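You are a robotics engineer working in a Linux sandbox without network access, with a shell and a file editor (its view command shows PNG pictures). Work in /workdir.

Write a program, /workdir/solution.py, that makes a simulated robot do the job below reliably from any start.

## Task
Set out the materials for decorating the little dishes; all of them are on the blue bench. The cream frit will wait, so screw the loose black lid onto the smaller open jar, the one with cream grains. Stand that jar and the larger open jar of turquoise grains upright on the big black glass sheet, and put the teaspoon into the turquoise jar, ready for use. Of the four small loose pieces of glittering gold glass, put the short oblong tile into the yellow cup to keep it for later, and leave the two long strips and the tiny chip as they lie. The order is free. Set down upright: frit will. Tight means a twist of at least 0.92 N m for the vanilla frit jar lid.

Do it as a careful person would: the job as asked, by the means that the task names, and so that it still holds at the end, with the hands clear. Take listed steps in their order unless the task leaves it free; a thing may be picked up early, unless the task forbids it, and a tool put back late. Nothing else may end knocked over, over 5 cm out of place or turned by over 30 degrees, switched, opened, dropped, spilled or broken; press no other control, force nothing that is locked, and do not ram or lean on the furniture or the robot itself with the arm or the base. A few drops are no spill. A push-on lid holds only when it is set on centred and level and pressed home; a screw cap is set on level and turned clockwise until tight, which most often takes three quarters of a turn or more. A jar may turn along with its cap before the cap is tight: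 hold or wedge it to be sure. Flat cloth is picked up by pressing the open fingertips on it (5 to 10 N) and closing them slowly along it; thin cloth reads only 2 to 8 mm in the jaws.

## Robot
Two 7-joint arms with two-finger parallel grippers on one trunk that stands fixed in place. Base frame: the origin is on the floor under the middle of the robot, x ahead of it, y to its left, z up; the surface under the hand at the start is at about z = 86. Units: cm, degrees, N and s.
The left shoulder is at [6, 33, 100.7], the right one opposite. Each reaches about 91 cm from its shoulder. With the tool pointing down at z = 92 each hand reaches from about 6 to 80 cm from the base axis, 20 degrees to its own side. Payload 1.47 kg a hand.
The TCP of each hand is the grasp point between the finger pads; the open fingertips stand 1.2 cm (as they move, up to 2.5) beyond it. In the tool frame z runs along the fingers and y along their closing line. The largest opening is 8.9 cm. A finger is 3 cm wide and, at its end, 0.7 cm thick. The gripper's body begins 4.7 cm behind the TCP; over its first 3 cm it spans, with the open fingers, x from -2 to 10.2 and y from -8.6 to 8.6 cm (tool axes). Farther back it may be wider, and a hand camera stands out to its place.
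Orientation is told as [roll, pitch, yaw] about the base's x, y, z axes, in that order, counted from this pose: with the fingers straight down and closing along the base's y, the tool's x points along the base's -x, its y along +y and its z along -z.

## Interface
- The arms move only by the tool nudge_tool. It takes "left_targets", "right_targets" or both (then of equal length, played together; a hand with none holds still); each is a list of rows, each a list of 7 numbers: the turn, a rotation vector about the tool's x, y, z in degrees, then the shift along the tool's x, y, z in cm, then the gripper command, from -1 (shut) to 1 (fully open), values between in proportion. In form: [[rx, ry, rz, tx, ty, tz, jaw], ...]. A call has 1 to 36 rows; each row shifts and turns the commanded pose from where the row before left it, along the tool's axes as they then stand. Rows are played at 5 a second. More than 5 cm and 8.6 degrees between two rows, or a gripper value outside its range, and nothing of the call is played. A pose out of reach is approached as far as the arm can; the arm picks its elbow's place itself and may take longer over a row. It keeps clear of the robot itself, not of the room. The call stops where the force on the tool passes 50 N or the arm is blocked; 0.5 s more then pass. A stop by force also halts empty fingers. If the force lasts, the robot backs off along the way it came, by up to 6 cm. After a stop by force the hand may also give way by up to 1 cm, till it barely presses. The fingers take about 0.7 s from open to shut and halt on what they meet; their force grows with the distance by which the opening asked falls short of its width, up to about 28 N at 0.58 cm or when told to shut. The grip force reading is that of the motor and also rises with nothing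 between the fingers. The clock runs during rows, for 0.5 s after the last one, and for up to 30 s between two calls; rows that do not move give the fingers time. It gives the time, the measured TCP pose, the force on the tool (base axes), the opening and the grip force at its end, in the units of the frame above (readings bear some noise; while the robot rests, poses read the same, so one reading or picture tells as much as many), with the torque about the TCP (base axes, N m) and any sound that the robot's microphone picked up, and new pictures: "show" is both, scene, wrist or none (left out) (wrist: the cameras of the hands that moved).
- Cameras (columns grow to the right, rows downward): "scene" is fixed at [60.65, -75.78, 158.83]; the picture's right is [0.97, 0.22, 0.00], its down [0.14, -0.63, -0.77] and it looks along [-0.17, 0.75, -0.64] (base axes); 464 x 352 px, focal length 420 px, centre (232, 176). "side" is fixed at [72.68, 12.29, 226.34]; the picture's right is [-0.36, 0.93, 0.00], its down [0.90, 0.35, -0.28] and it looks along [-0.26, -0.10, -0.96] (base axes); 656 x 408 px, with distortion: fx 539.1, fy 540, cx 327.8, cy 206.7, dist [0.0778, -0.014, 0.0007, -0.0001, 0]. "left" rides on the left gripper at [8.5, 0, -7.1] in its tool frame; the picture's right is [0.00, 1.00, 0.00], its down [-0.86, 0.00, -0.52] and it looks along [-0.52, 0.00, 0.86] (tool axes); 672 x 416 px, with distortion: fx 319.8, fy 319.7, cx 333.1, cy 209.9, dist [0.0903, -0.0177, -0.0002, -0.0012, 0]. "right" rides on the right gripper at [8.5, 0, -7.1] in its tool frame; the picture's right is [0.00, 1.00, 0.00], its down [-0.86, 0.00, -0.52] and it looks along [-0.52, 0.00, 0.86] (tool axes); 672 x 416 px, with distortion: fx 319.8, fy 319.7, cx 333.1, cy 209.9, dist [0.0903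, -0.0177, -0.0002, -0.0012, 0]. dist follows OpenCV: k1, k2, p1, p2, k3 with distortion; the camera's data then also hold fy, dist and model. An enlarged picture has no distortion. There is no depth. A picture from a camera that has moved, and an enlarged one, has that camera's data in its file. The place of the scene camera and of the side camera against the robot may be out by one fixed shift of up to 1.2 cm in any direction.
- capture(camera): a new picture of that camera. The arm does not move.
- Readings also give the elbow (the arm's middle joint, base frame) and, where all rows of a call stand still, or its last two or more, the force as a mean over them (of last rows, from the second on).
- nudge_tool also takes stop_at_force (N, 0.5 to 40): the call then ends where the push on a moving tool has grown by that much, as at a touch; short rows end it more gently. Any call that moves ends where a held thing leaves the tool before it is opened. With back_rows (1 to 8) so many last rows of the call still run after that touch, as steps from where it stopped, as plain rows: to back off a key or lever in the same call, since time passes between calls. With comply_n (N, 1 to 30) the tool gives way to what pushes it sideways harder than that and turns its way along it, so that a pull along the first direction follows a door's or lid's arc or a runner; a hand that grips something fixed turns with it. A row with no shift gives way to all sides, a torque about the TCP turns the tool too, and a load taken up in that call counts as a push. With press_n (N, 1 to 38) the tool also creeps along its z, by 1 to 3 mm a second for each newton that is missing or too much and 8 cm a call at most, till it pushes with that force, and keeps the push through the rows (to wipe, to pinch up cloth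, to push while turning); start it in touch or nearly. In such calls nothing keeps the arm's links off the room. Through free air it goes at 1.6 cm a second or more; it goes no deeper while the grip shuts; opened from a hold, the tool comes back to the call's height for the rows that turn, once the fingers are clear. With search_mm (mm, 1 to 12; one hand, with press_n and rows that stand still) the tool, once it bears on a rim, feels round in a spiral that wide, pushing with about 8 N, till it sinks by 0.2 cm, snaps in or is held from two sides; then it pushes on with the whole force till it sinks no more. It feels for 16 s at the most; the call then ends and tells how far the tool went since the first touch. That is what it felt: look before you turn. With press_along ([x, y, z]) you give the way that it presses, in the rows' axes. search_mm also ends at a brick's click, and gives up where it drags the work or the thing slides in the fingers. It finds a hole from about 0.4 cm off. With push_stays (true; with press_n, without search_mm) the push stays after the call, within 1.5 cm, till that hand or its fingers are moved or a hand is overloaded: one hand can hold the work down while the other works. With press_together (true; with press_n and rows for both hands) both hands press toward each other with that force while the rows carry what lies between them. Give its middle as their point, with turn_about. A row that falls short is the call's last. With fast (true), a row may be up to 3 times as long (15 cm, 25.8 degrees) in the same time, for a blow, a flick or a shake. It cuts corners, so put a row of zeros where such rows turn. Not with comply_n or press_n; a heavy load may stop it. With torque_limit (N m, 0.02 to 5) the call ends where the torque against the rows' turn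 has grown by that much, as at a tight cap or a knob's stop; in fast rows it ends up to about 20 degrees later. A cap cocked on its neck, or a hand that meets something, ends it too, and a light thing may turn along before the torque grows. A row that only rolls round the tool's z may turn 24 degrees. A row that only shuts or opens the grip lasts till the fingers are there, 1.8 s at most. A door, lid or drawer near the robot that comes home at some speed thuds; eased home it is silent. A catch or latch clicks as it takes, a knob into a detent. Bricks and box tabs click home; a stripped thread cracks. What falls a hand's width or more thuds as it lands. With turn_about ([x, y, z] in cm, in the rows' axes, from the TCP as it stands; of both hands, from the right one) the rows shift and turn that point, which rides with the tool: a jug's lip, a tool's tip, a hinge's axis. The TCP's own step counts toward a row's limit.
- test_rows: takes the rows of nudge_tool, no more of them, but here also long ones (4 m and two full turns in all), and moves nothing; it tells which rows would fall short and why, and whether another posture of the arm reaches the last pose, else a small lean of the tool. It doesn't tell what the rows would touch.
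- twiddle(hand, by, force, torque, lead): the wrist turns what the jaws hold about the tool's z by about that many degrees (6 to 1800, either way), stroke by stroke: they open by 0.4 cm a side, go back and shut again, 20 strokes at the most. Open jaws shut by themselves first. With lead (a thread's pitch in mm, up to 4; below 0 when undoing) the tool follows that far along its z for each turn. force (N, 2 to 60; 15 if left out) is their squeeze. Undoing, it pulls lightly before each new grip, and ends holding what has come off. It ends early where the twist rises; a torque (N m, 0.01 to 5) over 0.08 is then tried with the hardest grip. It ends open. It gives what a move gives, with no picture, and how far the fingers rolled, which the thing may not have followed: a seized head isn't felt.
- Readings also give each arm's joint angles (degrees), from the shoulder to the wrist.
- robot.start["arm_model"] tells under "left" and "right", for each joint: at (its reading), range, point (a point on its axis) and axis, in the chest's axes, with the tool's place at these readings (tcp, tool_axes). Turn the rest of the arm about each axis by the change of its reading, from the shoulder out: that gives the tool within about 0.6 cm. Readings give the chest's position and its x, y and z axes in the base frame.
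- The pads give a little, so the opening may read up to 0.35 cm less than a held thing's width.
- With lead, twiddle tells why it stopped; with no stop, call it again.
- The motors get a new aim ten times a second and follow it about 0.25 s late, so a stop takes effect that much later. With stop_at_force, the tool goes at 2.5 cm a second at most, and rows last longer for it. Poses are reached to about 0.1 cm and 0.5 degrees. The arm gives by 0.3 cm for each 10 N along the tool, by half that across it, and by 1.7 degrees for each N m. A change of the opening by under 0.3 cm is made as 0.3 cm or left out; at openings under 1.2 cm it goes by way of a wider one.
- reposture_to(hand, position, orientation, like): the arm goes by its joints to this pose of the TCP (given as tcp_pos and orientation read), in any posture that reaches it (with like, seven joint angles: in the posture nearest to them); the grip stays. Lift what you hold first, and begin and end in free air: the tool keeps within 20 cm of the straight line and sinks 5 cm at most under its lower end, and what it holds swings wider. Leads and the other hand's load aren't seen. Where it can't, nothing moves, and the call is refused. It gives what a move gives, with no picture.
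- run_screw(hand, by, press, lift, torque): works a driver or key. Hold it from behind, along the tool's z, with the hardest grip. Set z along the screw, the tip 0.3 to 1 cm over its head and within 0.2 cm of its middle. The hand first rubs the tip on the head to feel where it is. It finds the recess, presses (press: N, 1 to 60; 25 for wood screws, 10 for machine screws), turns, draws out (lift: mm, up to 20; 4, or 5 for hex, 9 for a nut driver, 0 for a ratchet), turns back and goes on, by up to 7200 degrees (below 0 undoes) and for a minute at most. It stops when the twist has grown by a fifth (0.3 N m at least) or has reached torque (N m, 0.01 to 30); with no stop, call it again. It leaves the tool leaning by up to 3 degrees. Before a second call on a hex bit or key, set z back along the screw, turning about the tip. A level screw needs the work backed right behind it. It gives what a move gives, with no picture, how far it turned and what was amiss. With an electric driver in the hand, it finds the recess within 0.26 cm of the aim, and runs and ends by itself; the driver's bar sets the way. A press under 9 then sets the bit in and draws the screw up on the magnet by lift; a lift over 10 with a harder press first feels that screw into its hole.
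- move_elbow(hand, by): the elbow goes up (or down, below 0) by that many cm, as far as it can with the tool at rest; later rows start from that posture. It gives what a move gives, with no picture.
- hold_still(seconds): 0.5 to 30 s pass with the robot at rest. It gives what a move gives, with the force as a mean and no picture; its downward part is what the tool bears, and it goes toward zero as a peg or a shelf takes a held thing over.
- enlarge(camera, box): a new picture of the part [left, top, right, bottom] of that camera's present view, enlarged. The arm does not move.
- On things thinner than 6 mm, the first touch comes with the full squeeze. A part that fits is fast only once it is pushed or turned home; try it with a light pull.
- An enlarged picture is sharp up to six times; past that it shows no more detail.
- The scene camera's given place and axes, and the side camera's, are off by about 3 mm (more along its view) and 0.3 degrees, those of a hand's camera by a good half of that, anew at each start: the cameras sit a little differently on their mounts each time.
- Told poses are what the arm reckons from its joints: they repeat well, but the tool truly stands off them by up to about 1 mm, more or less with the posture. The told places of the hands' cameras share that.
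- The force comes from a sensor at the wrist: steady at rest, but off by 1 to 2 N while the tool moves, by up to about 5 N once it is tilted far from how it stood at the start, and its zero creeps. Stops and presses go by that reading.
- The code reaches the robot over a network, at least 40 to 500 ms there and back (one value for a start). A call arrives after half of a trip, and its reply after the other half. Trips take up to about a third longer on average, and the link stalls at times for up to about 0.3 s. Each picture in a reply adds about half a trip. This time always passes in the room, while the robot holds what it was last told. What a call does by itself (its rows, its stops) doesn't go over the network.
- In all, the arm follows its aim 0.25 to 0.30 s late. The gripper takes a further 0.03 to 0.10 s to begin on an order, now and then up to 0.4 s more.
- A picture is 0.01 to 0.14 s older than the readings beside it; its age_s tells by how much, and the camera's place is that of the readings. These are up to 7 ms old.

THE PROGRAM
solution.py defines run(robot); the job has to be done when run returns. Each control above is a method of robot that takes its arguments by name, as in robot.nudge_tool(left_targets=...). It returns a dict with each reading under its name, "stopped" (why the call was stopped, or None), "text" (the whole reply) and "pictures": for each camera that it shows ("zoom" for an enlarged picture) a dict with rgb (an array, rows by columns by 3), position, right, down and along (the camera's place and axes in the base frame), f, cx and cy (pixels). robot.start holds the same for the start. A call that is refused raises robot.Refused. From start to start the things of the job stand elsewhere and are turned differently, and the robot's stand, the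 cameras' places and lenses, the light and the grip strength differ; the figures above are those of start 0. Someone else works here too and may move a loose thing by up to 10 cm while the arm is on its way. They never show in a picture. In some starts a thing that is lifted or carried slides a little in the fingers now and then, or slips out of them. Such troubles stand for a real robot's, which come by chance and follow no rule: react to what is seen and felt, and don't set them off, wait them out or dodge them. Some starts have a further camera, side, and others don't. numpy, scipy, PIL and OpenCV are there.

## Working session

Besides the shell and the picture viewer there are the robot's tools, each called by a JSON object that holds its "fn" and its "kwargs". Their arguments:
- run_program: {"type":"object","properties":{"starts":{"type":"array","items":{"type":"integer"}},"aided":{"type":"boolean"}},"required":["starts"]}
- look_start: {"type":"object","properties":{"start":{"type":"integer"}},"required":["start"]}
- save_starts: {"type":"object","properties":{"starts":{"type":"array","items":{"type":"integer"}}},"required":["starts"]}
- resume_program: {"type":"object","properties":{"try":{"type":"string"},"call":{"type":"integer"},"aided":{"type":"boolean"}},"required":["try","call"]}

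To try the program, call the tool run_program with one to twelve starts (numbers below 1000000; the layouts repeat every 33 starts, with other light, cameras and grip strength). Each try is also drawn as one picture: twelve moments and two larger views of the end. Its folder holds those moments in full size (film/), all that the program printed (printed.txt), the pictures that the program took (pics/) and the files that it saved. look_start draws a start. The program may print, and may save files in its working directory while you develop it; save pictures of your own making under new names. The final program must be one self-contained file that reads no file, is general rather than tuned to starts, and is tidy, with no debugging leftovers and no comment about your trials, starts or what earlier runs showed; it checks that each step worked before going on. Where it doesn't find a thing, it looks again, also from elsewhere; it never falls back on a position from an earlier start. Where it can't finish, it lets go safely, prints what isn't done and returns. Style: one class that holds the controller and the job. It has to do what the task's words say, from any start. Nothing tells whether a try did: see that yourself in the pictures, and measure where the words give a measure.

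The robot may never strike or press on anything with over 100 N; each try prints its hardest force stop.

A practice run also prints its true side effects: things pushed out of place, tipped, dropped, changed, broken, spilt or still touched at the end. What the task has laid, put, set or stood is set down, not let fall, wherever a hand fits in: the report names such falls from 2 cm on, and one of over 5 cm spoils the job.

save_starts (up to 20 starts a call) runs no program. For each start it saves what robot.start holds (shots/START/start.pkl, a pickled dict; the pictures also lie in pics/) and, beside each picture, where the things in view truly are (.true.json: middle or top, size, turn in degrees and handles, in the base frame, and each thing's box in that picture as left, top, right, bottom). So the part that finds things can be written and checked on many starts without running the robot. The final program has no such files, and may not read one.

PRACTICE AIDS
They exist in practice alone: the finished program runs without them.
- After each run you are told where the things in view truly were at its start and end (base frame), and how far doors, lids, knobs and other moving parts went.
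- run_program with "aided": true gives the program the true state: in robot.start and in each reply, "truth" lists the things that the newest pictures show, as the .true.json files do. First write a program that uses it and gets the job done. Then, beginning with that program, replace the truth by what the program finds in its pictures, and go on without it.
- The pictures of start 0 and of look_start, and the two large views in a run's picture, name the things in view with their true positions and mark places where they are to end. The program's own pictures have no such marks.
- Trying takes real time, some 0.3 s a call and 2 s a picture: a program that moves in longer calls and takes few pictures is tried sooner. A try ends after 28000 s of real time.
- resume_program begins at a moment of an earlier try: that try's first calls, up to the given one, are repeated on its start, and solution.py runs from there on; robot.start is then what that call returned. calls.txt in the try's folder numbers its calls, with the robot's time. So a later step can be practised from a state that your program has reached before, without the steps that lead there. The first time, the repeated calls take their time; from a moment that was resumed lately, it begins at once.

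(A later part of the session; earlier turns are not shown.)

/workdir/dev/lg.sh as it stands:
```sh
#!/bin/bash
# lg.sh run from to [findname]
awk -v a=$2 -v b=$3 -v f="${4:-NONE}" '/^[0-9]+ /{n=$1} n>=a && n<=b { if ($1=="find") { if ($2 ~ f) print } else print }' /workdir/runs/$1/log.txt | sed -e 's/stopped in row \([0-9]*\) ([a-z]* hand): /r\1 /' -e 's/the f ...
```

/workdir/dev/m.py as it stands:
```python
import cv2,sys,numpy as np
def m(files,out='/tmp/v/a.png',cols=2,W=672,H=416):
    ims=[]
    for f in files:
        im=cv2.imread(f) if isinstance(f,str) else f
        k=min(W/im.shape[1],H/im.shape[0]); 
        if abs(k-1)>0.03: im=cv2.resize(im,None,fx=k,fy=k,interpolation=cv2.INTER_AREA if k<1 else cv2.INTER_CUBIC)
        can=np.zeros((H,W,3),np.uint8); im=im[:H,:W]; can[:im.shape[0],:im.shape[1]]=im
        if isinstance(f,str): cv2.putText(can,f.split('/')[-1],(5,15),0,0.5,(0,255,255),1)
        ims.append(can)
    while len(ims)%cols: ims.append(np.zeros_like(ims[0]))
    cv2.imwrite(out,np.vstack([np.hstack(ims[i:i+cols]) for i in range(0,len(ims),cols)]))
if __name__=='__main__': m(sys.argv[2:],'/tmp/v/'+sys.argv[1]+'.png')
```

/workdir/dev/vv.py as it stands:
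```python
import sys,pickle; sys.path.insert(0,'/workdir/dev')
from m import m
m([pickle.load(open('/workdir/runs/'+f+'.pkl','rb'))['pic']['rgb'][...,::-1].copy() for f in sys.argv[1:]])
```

View /tmp/v/a.png

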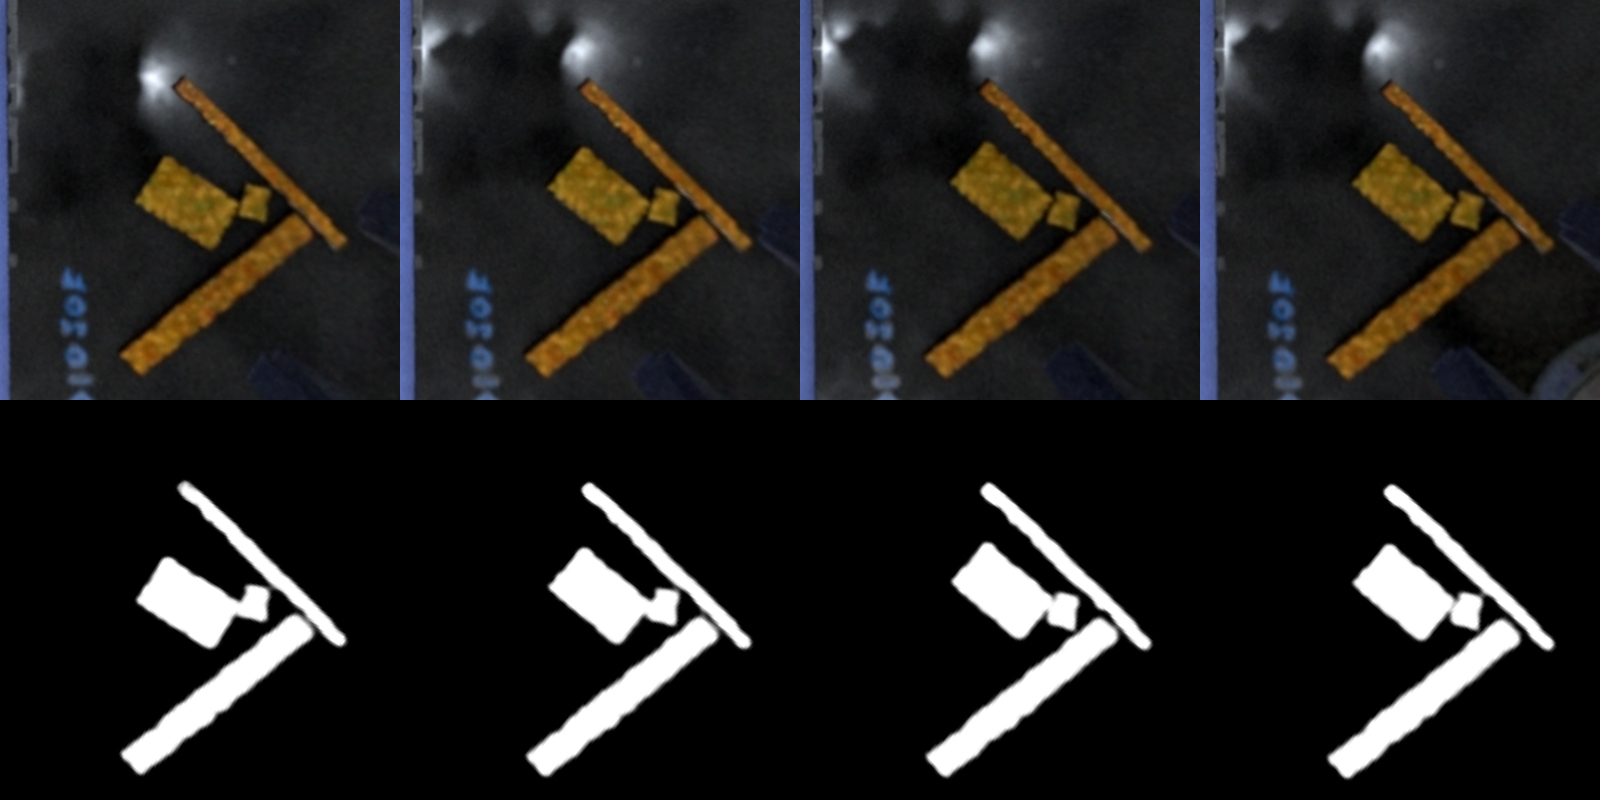

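```bash
cd /workdir && grep -n "FREE HANDS" runs/026_start123/log.txt | head -3; W=190 dev/lg.sh 026_start123 24 100 'turquoise|spoon' | grep -v "find spoon None"
```

```text
79:FREE HANDS
124:FREE HANDS
155:FREE HANDS
24 58.1 L>s>fly l n3 p=[50.53,33.91,101.96] o=[-0.1,0.0,-124.1] F=[0.0,0.1,-0.1] M=[-0.01,0.0,0.0] w=1.33 g=0.0 q7=57 
25 tile_is_kept>L>s CAP 
26 61.4 take_turn>to_viewpoint>fly l n12 p=[35.76,61.78,120.03] o=[-0.2,0.0,-44.6] F=[-0.1,-0.2,0.1] M=[0.03,0.0,0.0] w=1.33 g=0.0 q7=96 
27 69.3 surveys>to_viewpoint>fly r n36 p=[35.11,-20.14,125.76] o=[0.0,0.2,-51.1] F=[0.3,0.2,0.0] M=[-0.03,0.05,0.0] w=8.87 g=0.2 q7=-97 
28 71.5 surveys>to_viewpoint>fly r n8 p=[34.92,-12.03,126.9] o=[-0.2,0.0,0.2] F=[0.2,0.0,0.3] M=[-0.01,0.02,0.0] w=8.87 g=0.1 q7=-140 
29 stand_turquoise>free_spots>surveys CAP 
        find spoon {'place': [43.04, -36.83], 'heading': 15.54, 'score': 0.92}
        find turquoise {'place': [41.05, -18.69], 'score': 1.0}
30 75.0 carry>take_round>set_jaws r n2 p=[34.92,-12.02,126.9] o=[-0.2,0.0,0.1] F=[0.2,0.1,0.3] M=[-0.02,0.02,0.0] w=8.4 g=0.1 q7=-140 
31 81.1 L>s>fly r n27 p=[41.05,-18.7,105.05] o=[0.0,-0.2,172.6] F=[0.5,0.2,0.3] M=[-0.04,0.08,0.0] w=8.4 g=0.1 q7=32 
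32 take_round>L>s CAP 
        find spoon {'place': [42.45, -37.07], 'heading': 16.46, 'score': 0.65}
        find turquoise {'place': [40.66, -18.65], 'score': 0.99}
        find turquoise {'place': [40.66, -18.65], 'score': 0.99}
33 87.3 L>s>fly r n25 p=[40.67,-18.63,105.04] o=[0.0,-0.1,-7.6] F=[0.6,0.4,-0.1] M=[-0.07,0.08,0.0] w=8.4 g=0.0 q7=-138 
34 take_round>L>s CAP 
        find spoon {'place': [42.93, -36.95], 'heading': 15.77, 'score': 0.87}
        find turquoise {'place': [41.03, -18.7], 'score': 1.0}
        find turquoise {'place': [41.03, -18.7], 'score': 1.0}
35 89.9 stand_turquoise>carry>take_round r n7 p=[40.81,-18.68,99.78] o=[0.0,0.0,-7.6] F=[0.3,0.5,-0.3] M=[-0.08,0.05,0.0] w=8.4 g=0.1 q7=-138 
36 92.2 stand_turquoise>carry>take_round r n8 p=[40.79,-18.66,97.18] o=[0.0,0.0,-7.6] F=[0.4,0.4,0.5] M=[-0.06,0.06,0.0] w=8.4 g=0.1 q7=-139 
37 93.7 take_round>grasp>set_jaws r n2 p=[40.82,-18.68,97.27] o=[-0.2,0.0,-7.7] F=[-0.3,0.1,2.7] M=[-0.06,0.01,0.0] w=6.48 g=28.4 q7=-138 
38 94.5 carry>take_round>grasp r n1 p=[40.82,-18.68,97.27] o=[-0.2,0.0,-7.7] F=[-0.4,0.0,2.9] M=[-0.06,0.02,0.01] w=6.48 g=28.1 q7=-138 
39 96.0 stand_turquoise>carry r n4 p=[40.8,-18.69,99.01] o=[-0.1,0.0,-7.7] F=[0.5,0.3,-4.8] M=[-0.06,0.06,-0.01] w=6.45 g=26.5 q7=-138 
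40 97.1 carry>fly>lift_elbow r n0 p=[40.79,-18.69,98.98] o=[-0.2,0.0,-7.6] F=[0.4,0.3,-4.5] M=[-0.06,0.06,0.0] w=6.45 g=26.6 q7=-143 
     | right hand out of reach, approached as far as the arm can: row 1
41 106.1 stand_turquoise>carry>fly r n36 p=[60.35,-14.95,99.12] o=[-0.1,-0.1,-7.7] F=[0.2,0.3,0.2] M=[-0.05,0.04,0.0] w=6.57 g=0.1 q7=-160 STOP r35 touch
FREE HANDS
42 108.0 freed>free_hands>withdraw r n6 p=[60.36,-14.98,106.9] o=[0.0,0.0,-7.7] F=[0.9,0.4,-4.4] M=[-0.06,0.12,0.02] w=6.35 g=28.0 q7=-159 
43 109.1 take_turn>to_viewpoint>fly l n2 p=[36.02,62.0,120.03] o=[-0.2,0.1,-44.7] F=[0.0,-0.2,-0.4] M=[0.01,0.01,0.0] w=1.33 g=0.0 q7=96 
44 110.3 stand_turquoise>set_jaws r n2 p=[60.35,-14.98,106.89] o=[0.0,0.0,-7.7] F=[0.4,0.4,-0.2] M=[-0.06,0.07,0.0] w=8.87 g=0.0 q7=-159 
45 113.2 surveys>to_viewpoint>fly r n11 p=[34.93,-12.05,126.92] o=[0.3,0.2,-0.1] F=[0.4,0.5,0.0] M=[-0.08,0.06,0.0] w=8.87 g=0.0 q7=-142 
46 stand_turquoise>free_spots>surveys CAP 
        find spoon {'place': [42.82, -36.82], 'heading': 15.54, 'score': 0.93}
        find turquoise {'place': [61.02, -14.78], 'score': 0.91}
47 117.4 carry>take_round>set_jaws r n2 p=[34.97,-12.05,126.89] o=[0.3,0.2,-0.1] F=[0.2,0.5,0.1] M=[-0.08,0.04,0.0] w=8.4 g=0.1 q7=-142 
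48 120.3 L>s>fly r n11 p=[61.05,-14.83,104.99] o=[0.2,0.2,-11.6] F=[0.6,0.5,-0.2] M=[-0.07,0.08,0.01] w=8.4 g=0.0 q7=-156 
49 take_round>L>s CAP 
        find turquoise {'place': [60.59, -14.76], 'score': 1.0}
        find turquoise {'place': [60.59, -14.76], 'score': 1.0}
50 122.4 stand_turquoise>carry>take_round r n6 p=[60.48,-14.73,100.12] o=[0.2,0.2,-11.5] F=[0.4,0.3,-0.3] M=[-0.05,0.07,0.0] w=8.4 g=0.1 q7=-156 
51 124.7 stand_turquoise>carry>take_round r n8 p=[60.51,-14.77,97.53] o=[0.2,0.2,-11.5] F=[0.6,0.4,0.0] M=[-0.07,0.09,0.0] w=8.4 g=0.1 q7=-156 
52 126.2 take_round>grasp>set_jaws r n2 p=[60.53,-14.81,97.62] o=[0.0,0.1,-11.6] F=[0.0,-2.1,2.6] M=[-0.14,0.1,0.0] w=6.48 g=28.1 q7=-156 
53 127.1 carry>take_round>grasp r n1 p=[60.53,-14.81,97.62] o=[0.0,0.1,-11.6] F=[0.3,-2.2,2.8] M=[-0.12,0.11,0.01] w=6.48 g=28.0 q7=-156 
54 128.5 stand_turquoise>carry r n4 p=[60.53,-14.75,99.29] o=[0.1,0.2,-11.6] F=[0.5,0.5,-4.5] M=[-0.08,0.08,0.0] w=6.48 g=27.8 q7=-156 
55 133.8 stand_turquoise>carry>fly r n20 p=[64.64,-4.55,99.3] o=[0.1,0.2,-11.6] F=[0.3,0.6,-5.1] M=[-0.09,0.04,0.01] w=6.48 g=28.2 q7=-149 
56 137.5 stand_turquoise>carry>touch_down r n18 p=[64.6,-4.54,97.63] o=[0.1,0.1,-11.6] F=[0.4,-0.1,-2.4] M=[-0.02,0.05,0.01] w=6.48 g=27.7 q7=-149 STOP r16 touch
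57 138.6 carry>release>set_jaws r n2 p=[64.6,-4.54,97.65] o=[0.2,0.1,-11.6] F=[0.6,0.2,0.0] M=[-0.04,0.1,0.01] w=8.28 g=0.1 q7=-149 
58 140.2 L>s>fly r n5 p=[63.83,-4.87,105.33] o=[0.0,-0.1,-11.6] F=[0.5,0.6,0.4] M=[-0.1,0.08,0.0] w=8.28 g=0.1 q7=-147 
59 stand_turquoise>L>s CAP 
        find turquoise {'place': [64.7, -4.4], 'score': 0.52}
        find turquoise {'place': [64.68, -4.4], 'score': 0.7}
60 141.6 take_turn>to_viewpoint>fly l n2 p=[36.01,62.0,120.03] o=[-0.2,0.0,-44.7] F=[0.1,0.1,-0.2] M=[-0.02,0.03,0.0] w=1.33 g=0.1 q7=96 
61 143.1 put_spoon>take_spoon>set_jaws r n2 p=[63.82,-4.88,105.27] o=[0.0,0.0,-11.6] F=[0.6,0.7,0.3] M=[-0.12,0.08,0.0] w=2.79 g=0.1 q7=-147 
62 148.6 L>s>fly r n24 p=[42.78,-36.77,100.11] o=[0.0,0.2,-164.4] F=[0.3,0.5,-0.1] M=[-0.08,0.04,0.0] w=2.76 g=0.0 q7=-9 
63 take_spoon>L>s CAP 
        find spoon {'place': [43.0, -36.84], 'heading': 16.0, 'score': 0.97}
        find spoon {'place': [43.0, -36.84], 'heading': 16.0, 'score': 0.97}
64 152.4 put_spoon>take_spoon>pinch r n12 p=[39.53,-37.77,90.57] o=[0.1,30.1,-164.2] F=[0.4,0.5,1.1] M=[-0.12,0.12,0.02] w=2.76 g=0.0 q7=-13 
65 153.9 put_spoon>take_spoon>pinch r n3 p=[39.53,-37.77,90.59] o=[0.1,30.1,-164.2] F=[0.2,0.7,1.1] M=[-0.14,0.09,0.0] w=2.76 g=0.0 q7=-13 
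66 157.5 take_spoon>pinch>touch_down r n17 p=[39.55,-37.81,88.93] o=[0.1,30.1,-164.2] F=[0.2,0.6,1.3] M=[-0.11,0.09,0.01] w=2.79 g=0.1 q7=-13 STOP r14 touch
67 158.5 pinch>grasp>set_jaws r n2 p=[39.54,-37.81,88.95] o=[0.1,30.1,-164.2] F=[0.3,0.8,1.5] M=[-0.12,0.1,0.01] w=0.81 g=27.8 q7=-13 
68 159.4 take_spoon>pinch>grasp r n1 p=[39.54,-37.81,88.95] o=[0.1,30.1,-164.2] F=[0.2,0.6,1.4] M=[-0.11,0.09,0.01] w=0.81 g=27.8 q7=-13 
69 160.9 put_spoon>take_spoon>pinch r n4 p=[39.51,-37.79,90.76] o=[0.1,30.1,-164.2] F=[0.7,0.4,0.5] M=[-0.1,0.14,0.02] w=0.81 g=27.5 q7=-13 
70 162.4 put_spoon>skim>lift_elbow r n0 p=[39.52,-37.79,90.73] o=[0.1,30.0,-164.2] F=[0.4,0.8,0.9] M=[-0.16,0.13,-0.01] w=0.81 g=28.3 q7=-38 
     | right hand out of reach, approached as far as the arm can: row 1
71 164.4 put_spoon>skim r n28 p=[44.15,-31.58,90.66] o=[0.2,30.0,-164.2] F=[0.8,0.4,0.8] M=[-0.09,0.14,0.05] w=0.0 g=23.3 q7=-28 STOP r8 the held thing left the tool; the commanded pose is n
FREE HANDS
72 165.5 withdraw>release>set_jaws r n2 p=[44.17,-31.59,90.66] o=[0.2,30.0,-164.2] F=[0.5,0.2,0.6] M=[-0.08,0.09,0.04] w=1.21 g=0.1 q7=-28 
73 168.0 freed>free_hands>withdraw r n9 p=[44.14,-31.57,107.03] o=[0.2,30.1,-164.2] F=[0.4,0.3,0.7] M=[-0.09,0.1,0.02] w=1.21 g=0.0 q7=-20 
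74 169.0 take_turn>to_viewpoint>fly l n2 p=[36.0,62.0,120.03] o=[-0.2,0.0,-44.7] F=[0.0,0.2,0.1] M=[-0.03,0.01,0.0] w=1.33 g=0.1 q7=96 
75 175.1 surveys>to_viewpoint>fly r n27 p=[35.08,-11.98,127.04] o=[0.1,0.0,-0.1] F=[0.7,-0.1,-0.1] M=[0.0,0.1,0.0] w=1.21 g=0.2 q7=-142 
76 put_spoon>surveys CAP 
        find spoon {'place': [45.46, -33.13], 'heading': 12.92, 'score': 0.78}
        find turquoise None
77 179.3 put_spoon>take_spoon>set_jaws r n2 p=[35.08,-12.0,127.03] o=[0.2,0.0,-0.1] F=[0.7,0.2,0.1] M=[-0.05,0.11,0.01] w=2.79 g=0.0 q7=-142 
78 185.3 L>s>fly r n26 p=[45.44,-33.04,99.99] o=[-0.3,0.0,-166.8] F=[0.5,0.6,0.2] M=[-0.09,0.07,0.01] w=2.79 g=0.1 q7=-11 
79 take_spoon>L>s CAP 
        find spoon {'place': [45.62, -33.12], 'heading': 13.9, 'score': 0.96}
        find spoon {'place': [45.62, -33.12], 'heading': 13.9, 'score': 0.96}
80 189.4 put_spoon>take_spoon>pinch r n12 p=[42.18,-33.91,90.46] o=[-0.1,29.9,-166.2] F=[0.7,0.5,1.0] M=[-0.12,0.15,0.02] w=2.79 g=0.1 q7=-18 
81 190.7 put_spoon>take_spoon>pinch r n3 p=[42.19,-33.91,90.48] o=[-0.1,29.9,-166.2] F=[0.5,0.6,1.0] M=[-0.12,0.13,0.02] w=2.79 g=0.1 q7=-18 
82 194.0 take_spoon>pinch>touch_down r n17 p=[42.21,-33.88,88.94] o=[-0.1,29.9,-166.2] F=[0.6,0.3,1.7] M=[-0.1,0.15,0.04] w=2.79 g=0.0 q7=-19 STOP r13 touch
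83 195.1 pinch>grasp>set_jaws r n2 p=[42.21,-33.88,88.96] o=[-0.1,29.9,-166.2] F=[0.5,0.1,1.8] M=[-0.1,0.13,0.02] w=0.81 g=28.2 q7=-19 
84 195.9 take_spoon>pinch>grasp r n1 p=[42.21,-33.88,88.96] o=[-0.1,29.9,-166.2] F=[0.5,0.3,1.6] M=[-0.11,0.13,0.02] w=0.81 g=27.8 q7=-19 
85 197.4 put_spoon>take_spoon>pinch r n4 p=[42.21,-33.89,90.71] o=[-0.1,29.9,-166.2] F=[0.3,0.4,0.5] M=[-0.1,0.09,0.02] w=0.81 g=28.3 q7=-18 
86 202.8 put_spoon>skim r n24 p=[55.8,-15.99,90.75] o=[-0.1,29.9,-166.2] F=[0.3,0.7,0.7] M=[-0.14,0.11,0.0] w=0.81 g=28.2 q7=16 
87 207.1 L>s>fly r n18 p=[63.61,-4.86,105.52] o=[-0.2,0.0,116.3] F=[0.3,0.4,-0.2] M=[-0.06,0.05,0.0] w=0.81 g=27.8 q7=90 
88 put_spoon>L>s CAP 
        find turquoise {'place': [64.73, -4.4], 'score': 0.73}
        find turquoise {'place': [64.73, -4.4], 'score': 0.73}
89 209.4 put_spoon>fly r n10 p=[63.78,-4.94,108.36] o=[-0.3,-25.0,116.3] F=[-0.8,0.0,-1.1] M=[0.05,-0.1,-0.04] w=0.78 g=27.7 q7=88 
     | right hand out of reach, approached as far as the arm can: row 6 (row 6: the arm is stretched; short by 0.3 cm and 4.0 degrees)
90 210.5 put_spoon>fly r n0 p=[63.75,-4.9,108.35] o=[-0.3,-25.0,116.3] F=[-0.8,0.0,-1.3] M=[0.08,-0.09,-0.03] w=0.78 g=28.4 q7=88 
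FREE HANDS
91 215.2 free_hands>put_back>fly r n20 p=[42.18,-33.86,108.35] o=[0.1,30.0,-166.3] F=[0.7,0.5,0.6] M=[-0.11,0.16,0.02] w=0.78 g=27.5 q7=-11 
92 223.0 free_hands>put_back>touch_down r n36 p=[42.2,-33.88,97.52] o=[0.1,29.9,-166.3] F=[0.6,0.6,0.6] M=[-0.12,0.14,0.01] w=0.78 g=27.4 q7=-13 
93 229.8 free_hands>put_back>touch_down r n33 p=[42.22,-33.87,88.97] o=[0.1,30.0,-166.3] F=[0.6,0.4,1.7] M=[-0.12,0.12,0.01] w=0.78 g=28.4 q7=-17 STOP r31 touch
94 230.9 put_back>release>set_jaws r n2 p=[42.22,-33.87,88.97] o=[0.1,30.0,-166.3] F=[0.5,0.5,1.1] M=[-0.12,0.13,0.02] w=1.33 g=0.0 q7=-17 
95 233.6 freed>free_hands>withdraw r n10 p=[42.12,-33.83,106.94] o=[0.1,30.1,-166.3] F=[0.4,0.4,1.0] M=[-0.1,0.11,0.02] w=1.33 g=0.1 q7=-12 
96 234.6 take_turn>to_viewpoint>fly l n2 p=[36.01,62.0,120.03] o=[-0.2,0.0,-44.7] F=[0.0,0.1,0.0] M=[-0.03,0.0,-0.01] w=1.33 g=0.1 q7=96 
97 235.9 put_spoon>take_spoon>set_jaws r n2 p=[42.13,-33.85,106.99] o=[0.1,30.0,-166.3] F=[0.5,0.5,0.8] M=[-0.12,0.11,0.01] w=2.85 g=0.0 q7=-12 
98 237.8 L>s>fly r n6 p=[45.59,-33.14,99.94] o=[0.1,-0.1,-166.0] F=[0.4,0.4,0.2] M=[-0.07,0.05,-0.01] w=2.85 g=0.0 q7=-11 
99 take_spoon>L>s CAP 
        find spoon {'place': [45.4, -32.42], 'heading': 18.12, 'score': 0.96}
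        find spoon {'place': [45.4, -32.42], 'heading': 18.12, 'score': 0.96}
100 242.0 put_spoon>take_spoon>pinch r n12 p=[41.94,-33.56,90.48] o=[-0.1,29.8,-161.7] F=[-0.1,0.3,0.7] M=[-0.09,0.02,0.02] w=2.85 g=0.0 q7=-24 
```

```bash
cd /workdir && python3 dev/vv.py 026_start123/v029_right 026_start123/v046_right 026_start123/v076_right 026_start123/v088_right
```

```text
(no output)
```

View /tmp/v/a.png

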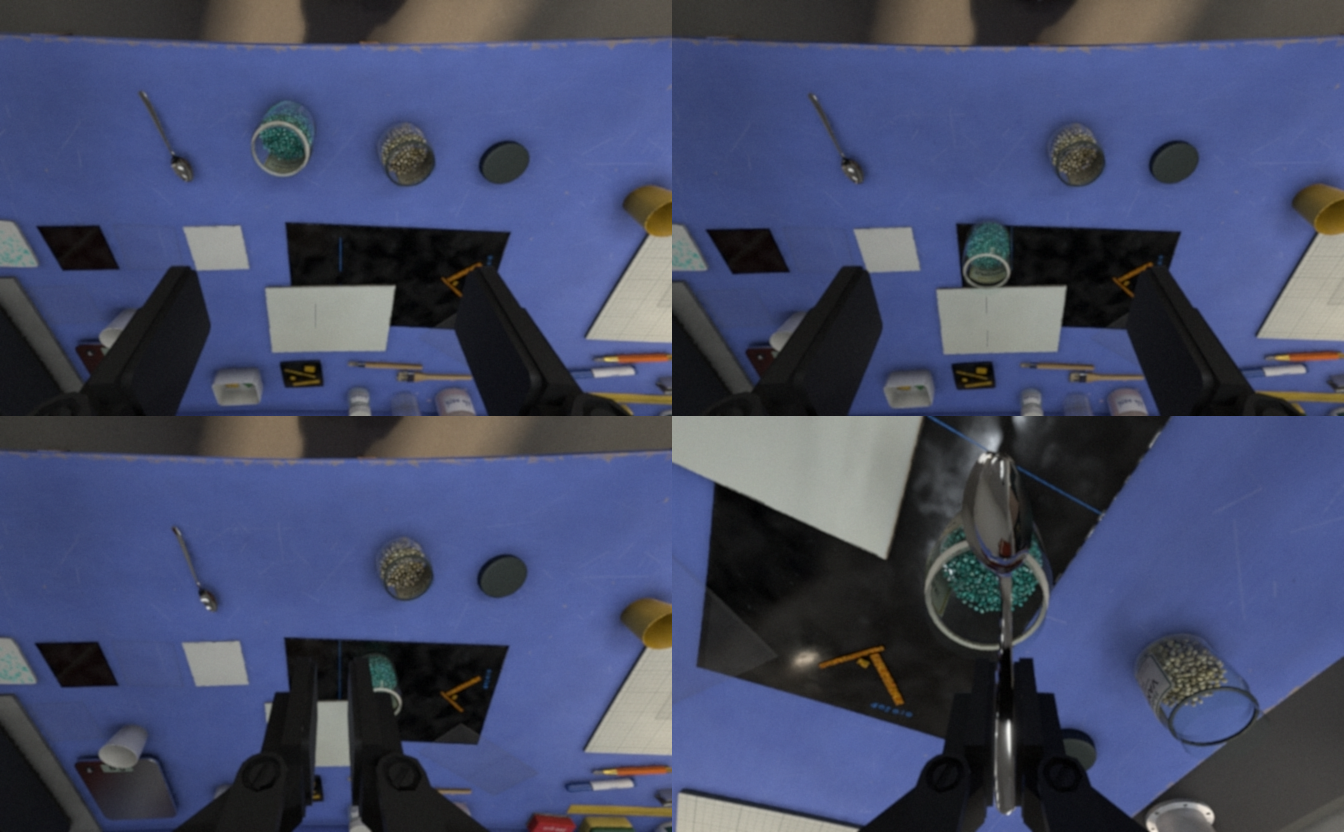

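```bash
cd /workdir && for s in 115 120; do echo == $s; grep -n "carry>fly\|stand_turquoise>free_spots\|find turquoise" runs/026_start$s/log.txt | cut -c1-150 | head -9; done; echo; grep -n -B8 "REFUSED" runs/026_start114/log.txt | cut -c1-220; grep -n "short by" runs/026_start*/log.txt | grep -v start123 | cut -c1-200
```

```text
== 115
9:        find turquoise None
10:        find turquoise {'place': [52.51, -16.66], 'score': 1.0}
53:29 stand_turquoise>free_spots>surveys capture {'camera': 'right'} 
57:        find turquoise {'place': [52.43, -16.64], 'score': 1.0}
63:        find turquoise {'place': [52.19, -17.22], 'score': 1.0}
65:        find turquoise {'place': [52.19, -17.22], 'score': 1.0}
69:        find turquoise {'place': [52.46, -16.7], 'score': 1.0}
71:        find turquoise {'place': [52.46, -16.7], 'score': 1.0}
77:40 108.6 stand_turquoise>carry>fly r n27 p=[64.26,-7.47,99.1] o=[0.0,-0.1,-10.4] F=[0.1,-0.1,-4.5] M=[0.02,0.0,0.0] w=6.59 g=27.8 q7=-147 
== 120
9:        find turquoise {'place': [45.81, -12.77], 'score': 0.98}
10:        find turquoise {'place': [46.49, -12.29], 'score': 1.0}
52:29 stand_turquoise>free_spots>surveys capture {'camera': 'right'} 
56:        find turquoise {'place': [46.47, -12.3], 'score': 1.0}
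61:        find turquoise {'place': [46.12, -12.54], 'score': 1.0}
62:        find turquoise {'place': [46.12, -12.54], 'score': 1.0}
65:        find turquoise {'place': [46.48, -12.3], 'score': 1.0}
66:        find turquoise {'place': [46.48, -12.3], 'score': 1.0}
72:40 101.7 stand_turquoise>carry>fly r n28 p=[59.08,-3.1,99.2] o=[0.1,0.0,-3.0] F=[-0.4,-0.1,-4.9] M=[0.01,-0.06,0.0] w=6.6 g=28.2 q7=-149 

123-        find turquoise {'place': [58.78, -14.59], 'score': 0.67}
124-74 185.1 put_spoon>fly r n10 p=[58.8,-14.77,109.69] o=[-0.3,-49.7,109.2] F=[0.0,0.0,-0.3] M=[0.01,0.0,-0.01] w=0.28 g=24.7 q7=74 
125-FREE HANDS
126-75 186.3 withdraw>release>set_jaws r n2 p=[58.83,-14.79,109.68] o=[-0.3,-49.7,109.3] F=[-0.2,0.1,-0.4] M=[0.04,0.0,-0.02] w=1.48 g=0.0 q7=74 
127-76 187.4 take_turn>to_viewpoint>fly l n2 p=[36.02,62.0,119.99] o=[0.2,-0.2,-44.8] F=[0.0,-0.3,0.2] M=[0.06,0.0,0.0] w=1.28 g=0.1 q7=96 
128-77 189.4 surveys>to_viewpoint>fly r n36 p=[55.74,-14.51,111.82] o=[-0.1,-43.4,141.1] F=[0.2,-0.3,-0.3] M=[0.04,0.05,-0.01] w=1.48 g=0.0 q7=70 
129-     | right hand out of reach, approached as far as the arm can: row 6 (row 6: the arm is stretched; short by 0.5 cm and 5.0 degrees)
130-78 190.5 surveys>to_viewpoint>fly r n0 p=[55.71,-14.49,111.83] o=[-0.1,-43.4,141.1] F=[-0.2,-0.1,-0.3] M=[0.04,0.01,-0.02] w=1.48 g=0.1 q7=70 
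131:REFUSED nudge_tool row 1 steps farther than a row can; nothing moved
runs/026_start114/log.txt:129:     | right hand out of reach, approached as far as the arm can: row 6 (row 6: the arm is stretched; short by 0.5 cm and 5.0 degrees)
runs/026_start114/log.txt:134:     | right hand out of reach, approached as far as the arm can: row 1 (row 1: the arm is stretched; short by 3.1 cm and 3.0 degrees)
runs/026_start120/log.txt:179:     | left hand out of reach, approached as far as the arm can: row 1 (row 1: the arm can't take that pose from this posture; short by 0.0 cm and 3.0 degrees)
```

```bash
cd /workdir && grep -h -A2 "FREE HANDS" runs/026_start11[47]/log.txt runs/023_start*/log.txt | grep "withdraw\|put_back" | cut -c1-200 | head -40
```

```text
56 138.6 withdraw>release>set_jaws r n2 p=[40.28,-38.75,90.67] o=[0.0,30.1,112.2] F=[-0.5,0.4,-0.6] M=[-0.07,-0.08,0.03] w=1.2 g=0.1 q7=90 
57 141.1 freed>free_hands>withdraw r n9 p=[40.17,-38.75,107.05] o=[0.0,30.1,112.2] F=[-0.4,0.3,-0.6] M=[-0.08,-0.08,0.02] w=1.2 g=0.0 q7=74 
75 186.3 withdraw>release>set_jaws r n2 p=[58.83,-14.79,109.68] o=[-0.3,-49.7,109.3] F=[-0.2,0.1,-0.4] M=[0.04,0.0,-0.02] w=1.48 g=0.0 q7=74 
97 231.9 free_hands>put_back>fly l n13 p=[41.05,14.05,97.64] o=[-0.1,0.1,-78.5] F=[-0.2,-0.2,0.1] M=[0.04,-0.04,0.0] w=6.6 g=25.1 q7=131 
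98 239.4 free_hands>put_back>touch_down l n35 p=[41.06,14.05,88.19] o=[0.0,0.1,-78.5] F=[-0.1,-0.5,0.6] M=[0.05,-0.02,0.0] w=6.6 g=25.5 q7=130 STOP stopped in row 34 (left hand): the force on the tool
19 50.9 freed>free_hands>withdraw l n9 p=[66.58,14.69,107.07] o=[0.0,-0.1,-123.0] F=[0.0,0.0,-0.1] M=[0.0,0.0,0.0] w=1.49 g=0.0 q7=60 
66 162.5 withdraw>release>set_jaws r n2 p=[33.31,-15.22,99.31] o=[0.2,0.3,-3.6] F=[0.1,0.1,-0.1] M=[-0.01,0.02,0.0] w=1.2 g=0.1 q7=-138 
67 164.4 freed>free_hands>withdraw r n6 p=[33.36,-15.24,106.93] o=[0.3,0.3,-3.6] F=[0.2,-0.2,-0.2] M=[0.03,0.04,0.0] w=1.2 g=0.1 q7=-138 
190 448.7 withdraw>release>set_jaws l n2 p=[32.71,-1.75,97.93] o=[0.1,-0.1,-2.1] F=[0.1,0.2,2.0] M=[0.0,-0.02,-0.01] w=1.2 g=0.1 q7=-130 
191 450.6 freed>free_hands>withdraw l n6 p=[32.67,-1.75,107.0] o=[0.1,-0.1,-2.1] F=[0.1,-0.3,-0.1] M=[0.05,0.0,-0.01] w=1.2 g=0.2 q7=-130 
210 490.5 freed>free_hands>withdraw l n2 p=[59.43,5.0,107.41] o=[0.0,-0.1,-3.0] F=[0.0,-0.1,-0.1] M=[0.03,-0.02,0.0] w=8.4 g=0.0 q7=-157 
148 374.7 freed>free_hands>withdraw l n2 p=[59.36,4.84,107.37] o=[0.1,0.0,-5.1] F=[0.4,-0.4,0.2] M=[0.06,0.06,-0.01] w=8.36 g=0.1 q7=-172 
142 387.5 freed>free_hands>withdraw l n2 p=[59.41,4.89,107.37] o=[0.0,0.1,-2.9] F=[-0.3,0.0,-0.1] M=[-0.01,-0.02,0.0] w=8.35 g=0.1 q7=-158 
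151 388.4 freed>free_hands>withdraw l n2 p=[59.33,0.33,107.4] o=[-0.1,0.1,-1.4] F=[0.1,-0.7,0.3] M=[0.11,0.02,0.0] w=8.44 g=0.1 q7=-150 
19 57.1 free_hands>put_back>fly l n26 p=[66.73,9.41,93.96] o=[0.1,-0.1,-123.4] F=[-0.4,0.0,-0.4] M=[0.01,-0.05,0.0] w=1.71 g=8.8 q7=67 
20 61.9 free_hands>put_back>touch_down l n21 p=[66.7,9.48,88.8] o=[0.2,-0.1,-123.4] F=[0.1,0.1,0.4] M=[0.01,-0.01,-0.01] w=1.71 g=8.6 q7=66 STOP stopped in row 20 (left hand): the force on the tool ch
182 444.7 freed>free_hands>withdraw l n2 p=[59.18,0.06,107.44] o=[0.0,-0.4,-3.6] F=[0.1,0.3,0.0] M=[-0.07,0.01,0.01] w=8.49 g=0.0 q7=-151 
156 351.6 freed>free_hands>withdraw l n2 p=[58.89,11.73,107.39] o=[-0.2,0.2,6.6] F=[0.3,-0.2,0.2] M=[0.02,0.05,-0.03] w=8.44 g=0.0 q7=-160 
159 451.1 freed>free_hands>withdraw l n4 p=[59.29,-0.88,107.36] o=[0.0,0.1,-0.2] F=[0.0,0.3,0.0] M=[-0.03,0.0,-0.01] w=8.4 g=0.1 q7=-162 
147 357.9 freed>free_hands>withdraw l n2 p=[59.48,9.6,107.38] o=[-0.1,0.1,2.1] F=[0.2,0.2,0.0] M=[-0.01,0.03,0.01] w=8.45 g=0.0 q7=-159 
65 167.0 freed>free_hands>withdraw r n5 p=[58.15,-12.18,102.21] o=[0.2,-49.7,-71.9] F=[0.0,-0.2,-0.2] M=[-0.04,0.03,0.0] w=1.65 g=0.0 q7=-51 
70 172.9 freed>free_hands>withdraw r n4 p=[58.12,-12.39,103.27] o=[0.3,-49.3,-71.9] F=[0.3,-0.1,-0.1] M=[-0.03,0.06,-0.03] w=1.65 g=0.1 q7=-52 
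74 177.6 freed>free_hands>withdraw r n4 p=[58.06,-12.61,104.21] o=[1.0,-49.3,-73.0] F=[0.1,-0.2,-0.4] M=[-0.05,0.03,-0.01] w=1.65 g=0.1 q7=-52 
78 182.6 freed>free_hands>withdraw r n4 p=[58.12,-12.74,104.83] o=[0.3,-48.8,-72.4] F=[0.2,-0.3,-0.4] M=[-0.04,0.04,-0.01] w=1.65 g=0.1 q7=-53 
84 190.3 freed>free_hands>withdraw r n2 p=[58.27,-13.21,106.4] o=[-0.4,-48.2,-71.2] F=[0.0,-0.2,-0.2] M=[-0.03,0.03,0.0] w=1.65 g=0.0 q7=-55 
179 447.5 freed>free_hands>withdraw l n2 p=[59.79,5.33,107.32] o=[0.2,0.1,1.7] F=[0.4,0.3,-0.4] M=[-0.03,0.05,-0.02] w=8.48 g=0.0 q7=-162 
39 99.4 withdraw>release>set_jaws r n2 p=[42.08,-16.92,99.26] o=[0.1,-0.3,-6.0] F=[0.0,-0.1,0.0] M=[0.02,0.0,0.0] w=1.21 g=0.1 q7=-148 
40 101.4 freed>free_hands>withdraw r n6 p=[42.04,-16.96,107.06] o=[0.1,-0.4,-6.0] F=[-0.1,-0.3,-0.2] M=[0.03,-0.01,0.0] w=1.21 g=0.1 q7=-148 
70 169.6 withdraw>release>set_jaws r n2 p=[46.01,-37.53,90.74] o=[-0.2,29.9,103.6] F=[-0.2,-1.3,-0.7] M=[0.11,-0.03,0.05] w=1.21 g=0.0 q7=109 
71 172.2 freed>free_hands>withdraw r n9 p=[45.99,-37.51,107.04] o=[-0.2,29.9,103.6] F=[-0.3,-1.1,-0.9] M=[0.07,-0.05,0.05] w=1.21 g=0.0 q7=93 
115 284.7 free_hands>put_back>fly l n14 p=[40.98,13.87,97.69] o=[0.2,0.0,-78.1] F=[-0.8,-0.2,0.7] M=[0.03,-0.12,-0.01] w=6.6 g=26.4 q7=146 
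116 292.2 free_hands>put_back>touch_down l n35 p=[41.02,13.83,88.24] o=[0.2,0.0,-78.1] F=[-0.6,-0.6,1.1] M=[0.09,-0.06,0.0] w=6.6 g=26.4 q7=142 STOP stopped in row 34 (left hand): the force on the too
194 505.7 free_hands>put_back>fly l n36 p=[30.4,1.09,102.1] o=[-0.1,0.5,47.6] F=[-0.7,-0.4,-2.5] M=[0.06,-0.11,0.0] w=6.65 g=28.2 q7=-82 
195 507.1 free_hands>put_back>fly l n3 p=[30.43,1.08,98.45] o=[-0.1,0.5,47.6] F=[-0.9,-0.5,-2.4] M=[0.08,-0.12,0.01] w=6.65 g=27.3 q7=-82 
214 565.1 free_hands>put_back>fly l n36 p=[30.38,0.88,98.8] o=[0.1,0.1,47.4] F=[-0.9,-0.8,-2.2] M=[0.11,-0.14,0.01] w=6.65 g=28.0 q7=-82 
215 566.1 free_hands>put_back>fly l n1 p=[30.39,0.88,98.84] o=[0.1,0.1,47.4] F=[-0.6,-0.7,-2.3] M=[0.11,-0.1,0.01] w=6.65 g=27.9 q7=-82 
234 624.2 free_hands>put_back>fly l n36 p=[30.33,0.82,98.55] o=[0.1,0.0,47.3] F=[-1.0,-1.1,-2.4] M=[0.16,-0.15,0.01] w=6.65 g=27.9 q7=-82 
235 625.2 free_hands>put_back>fly l n1 p=[30.35,0.81,98.55] o=[0.2,0.0,47.3] F=[-1.0,-1.0,-2.7] M=[0.15,-0.16,0.0] w=6.65 g=27.2 q7=-82 
254 682.2 free_hands>put_back>fly l n36 p=[30.42,0.73,98.51] o=[0.3,-0.1,47.4] F=[-1.0,-0.7,-2.5] M=[0.11,-0.16,0.0] w=6.65 g=27.7 q7=-82 
255 683.2 free_hands>put_back>fly l n1 p=[30.44,0.73,98.56] o=[0.3,-0.1,47.4] F=[-1.0,-0.8,-2.6] M=[0.12,-0.16,0.0] w=6.65 g=27.4 q7=-82 
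```

```bash
cd /workdir && W=170 dev/lg.sh 026_start114 66 96 'spoon' | grep -v "find spoon None"; cat runs/026_start114/printed.txt
```

```text
66 168.3 put_spoon>take_spoon>pinch r n3 p=[38.65,-40.72,90.45] o=[0.0,29.8,113.2] F=[-0.6,0.7,-0.6] M=[-0.12,-0.09,0.01] w=2.8 g=0.0 q7=94 
67 171.6 take_spoon>pinch>touch_down r n17 p=[38.66,-40.71,88.87] o=[0.1,29.8,113.3] F=[-0.5,0.6,0.1] M=[-0.12,-0.05,0.01] w=2.8 g=0.0 q7=97 STOP r14 touch
68 172.7 pinch>grasp>set_jaws r n2 p=[38.66,-40.7,88.88] o=[0.1,29.8,113.3] F=[-0.4,0.7,0.0] M=[-0.1,-0.06,0.02] w=0.8 g=28.1 q7=97 
69 173.5 take_spoon>pinch>grasp r n1 p=[38.66,-40.71,88.88] o=[0.0,29.8,113.3] F=[-0.5,0.7,-0.2] M=[-0.11,-0.08,0.02] w=0.8 g=27.8 q7=97 
70 175.0 put_spoon>take_spoon>pinch r n4 p=[38.67,-40.67,90.66] o=[0.0,29.8,113.2] F=[-0.3,0.3,-0.8] M=[-0.05,-0.06,0.02] w=0.8 g=28.4 q7=94 
71 179.4 put_spoon>skim r n19 p=[49.64,-26.57,90.65] o=[-0.2,30.2,113.1] F=[-0.6,0.5,-0.6] M=[-0.07,-0.09,0.03] w=0.8 g=28.2 q7=112 
72 182.1 L>s>fly r n10 p=[58.76,-14.66,105.48] o=[-0.1,0.0,109.1] F=[-0.4,0.0,-0.9] M=[0.0,-0.06,0.0] w=0.8 g=27.3 q7=94 
73 put_spoon>L>s CAP 
74 185.1 put_spoon>fly r n10 p=[58.8,-14.77,109.69] o=[-0.3,-49.7,109.2] F=[0.0,0.0,-0.3] M=[0.01,0.0,-0.01] w=0.28 g=24.7 q7=74 
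FREE HANDS
75 186.3 withdraw>release>set_jaws r n2 p=[58.83,-14.79,109.68] o=[-0.3,-49.7,109.3] F=[-0.2,0.1,-0.4] M=[0.04,0.0,-0.02] w=1.48 g=0.0 q7=74 
76 187.4 take_turn>to_viewpoint>fly l n2 p=[36.02,62.0,119.99] o=[0.2,-0.2,-44.8] F=[0.0,-0.3,0.2] M=[0.06,0.0,0.0] w=1.28 g=0.1 q7=96 
77 189.4 surveys>to_viewpoint>fly r n36 p=[55.74,-14.51,111.82] o=[-0.1,-43.4,141.1] F=[0.2,-0.3,-0.3] M=[0.04,0.05,-0.01] w=1.48 g=0.0 q7=70 
     | right hand out of reach, approached as far as the arm can: row 6 (row 6: the arm is stretched; short by 0.5 cm and 5.0 degrees)
78 190.5 surveys>to_viewpoint>fly r n0 p=[55.71,-14.49,111.83] o=[-0.1,-43.4,141.1] F=[-0.2,-0.1,-0.3] M=[0.04,0.01,-0.02] w=1.48 g=0.1 q7=70 
REFUSED nudge_tool row 1 steps farther than a row can; nothing moved
FREE HANDS
79 191.6 take_turn>to_viewpoint>fly r n16 p=[55.77,-14.28,111.76] o=[0.0,-43.4,141.1] F=[-0.3,0.2,-0.2] M=[-0.01,-0.01,0.0] w=1.48 g=0.2 q7=70 
     | right hand out of reach, approached as far as the arm can: row 1 (row 1: the arm is stretched; short by 3.1 cm and 3.0 degrees)
80 192.7 take_turn>to_viewpoint>fly r n0 p=[55.77,-14.27,111.76] o=[0.0,-43.4,141.1] F=[-0.1,0.2,-0.3] M=[0.0,0.02,0.01] w=1.48 g=0.0 q7=70 
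FREE HANDS
81 197.5 take_turn>to_viewpoint>fly r n20 p=[36.09,-62.15,119.88] o=[0.2,-0.3,45.1] F=[-0.2,0.4,-0.5] M=[-0.05,-0.03,0.0] w=1.48 g=0.0 q7=91 
82 199.1 start_lid>take_round>set_jaws l n2 p=[36.01,62.0,119.99] o=[0.2,-0.2,-44.8] F=[-0.1,-0.6,-0.1] M=[0.09,-0.02,0.0] w=8.48 g=0.0 q7=96 
83 206.4 L>s>fly l n33 p=[40.99,13.78,97.6] o=[-0.1,-0.2,101.6] F=[-0.3,-0.4,0.1] M=[0.06,-0.05,-0.01] w=8.48 g=0.0 q7=-44 
84 take_round>L>s CAP 
85 212.3 L>s>fly l n25 p=[41.01,14.05,97.56] o=[0.0,0.1,-78.6] F=[0.1,-0.3,0.0] M=[0.05,0.01,0.0] w=8.48 g=0.1 q7=132 
86 take_round>L>s CAP 
87 214.9 start_lid>take_round l n8 p=[40.97,14.13,90.75] o=[0.0,0.1,-78.6] F=[-0.1,-0.5,0.4] M=[0.09,-0.02,0.0] w=8.48 g=0.1 q7=131 
88 217.1 start_lid>take_round l n8 p=[40.98,14.1,88.21] o=[0.0,0.1,-78.6] F=[-0.1,-0.6,0.1] M=[0.09,-0.01,0.0] w=8.48 g=0.0 q7=131 
89 218.6 take_round>grasp>set_jaws l n2 p=[40.98,14.1,88.21] o=[0.0,0.1,-78.6] F=[0.0,-0.7,0.1] M=[0.11,0.0,0.0] w=6.68 g=27.9 q7=131 
90 219.4 start_lid>take_round>grasp l n1 p=[40.98,14.1,88.21] o=[0.0,0.1,-78.6] F=[-0.1,-0.5,0.1] M=[0.09,0.0,0.0] w=6.68 g=28.0 q7=131 
91 220.9 start_lid l n4 p=[41.01,14.1,89.72] o=[0.0,0.1,-78.6] F=[0.1,-0.3,0.0] M=[0.05,0.01,0.0] w=6.68 g=27.5 q7=131 
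92 222.0 start_lid>skim l n2 p=[40.26,13.47,89.72] o=[0.0,0.1,-78.6] F=[-0.1,-0.5,0.1] M=[0.08,0.0,0.0] w=6.68 g=27.8 q7=132 
93 224.7 L>s>fly l n10 p=[30.63,0.21,98.65] o=[0.0,0.2,-79.4] F=[0.2,-0.5,0.1] M=[0.07,0.04,0.0] w=6.6 g=25.6 q7=152 
94 start_lid>L>s CAP 
95 227.4 start_lid>seat_lid l n9 p=[29.66,5.19,97.74] o=[0.0,0.2,-79.4] F=[0.0,-0.4,-0.1] M=[0.06,-0.01,0.01] w=6.6 g=25.8 q7=148 
96 228.6 start_lid>seat_lid l n3 p=[29.66,5.19,97.74] o=[0.0,0.2,-79.4] F=[0.0,-0.3,-0.2] M=[0.05,0.0,0.01] w=6.6 g=25.6 q7=148 
FREE HANDS
Setback in put_spoon: the spoon slipped out of the fingers
Setback in put_spoon: the spoon slipped out of the fingers
Setback in put_spoon: row 1 steps farther than a row can; nothing moved
Setback in start_lid: the right hand fell short of its aim
Setback in start_lid: the lid slid in the fingers
The job is done.
```

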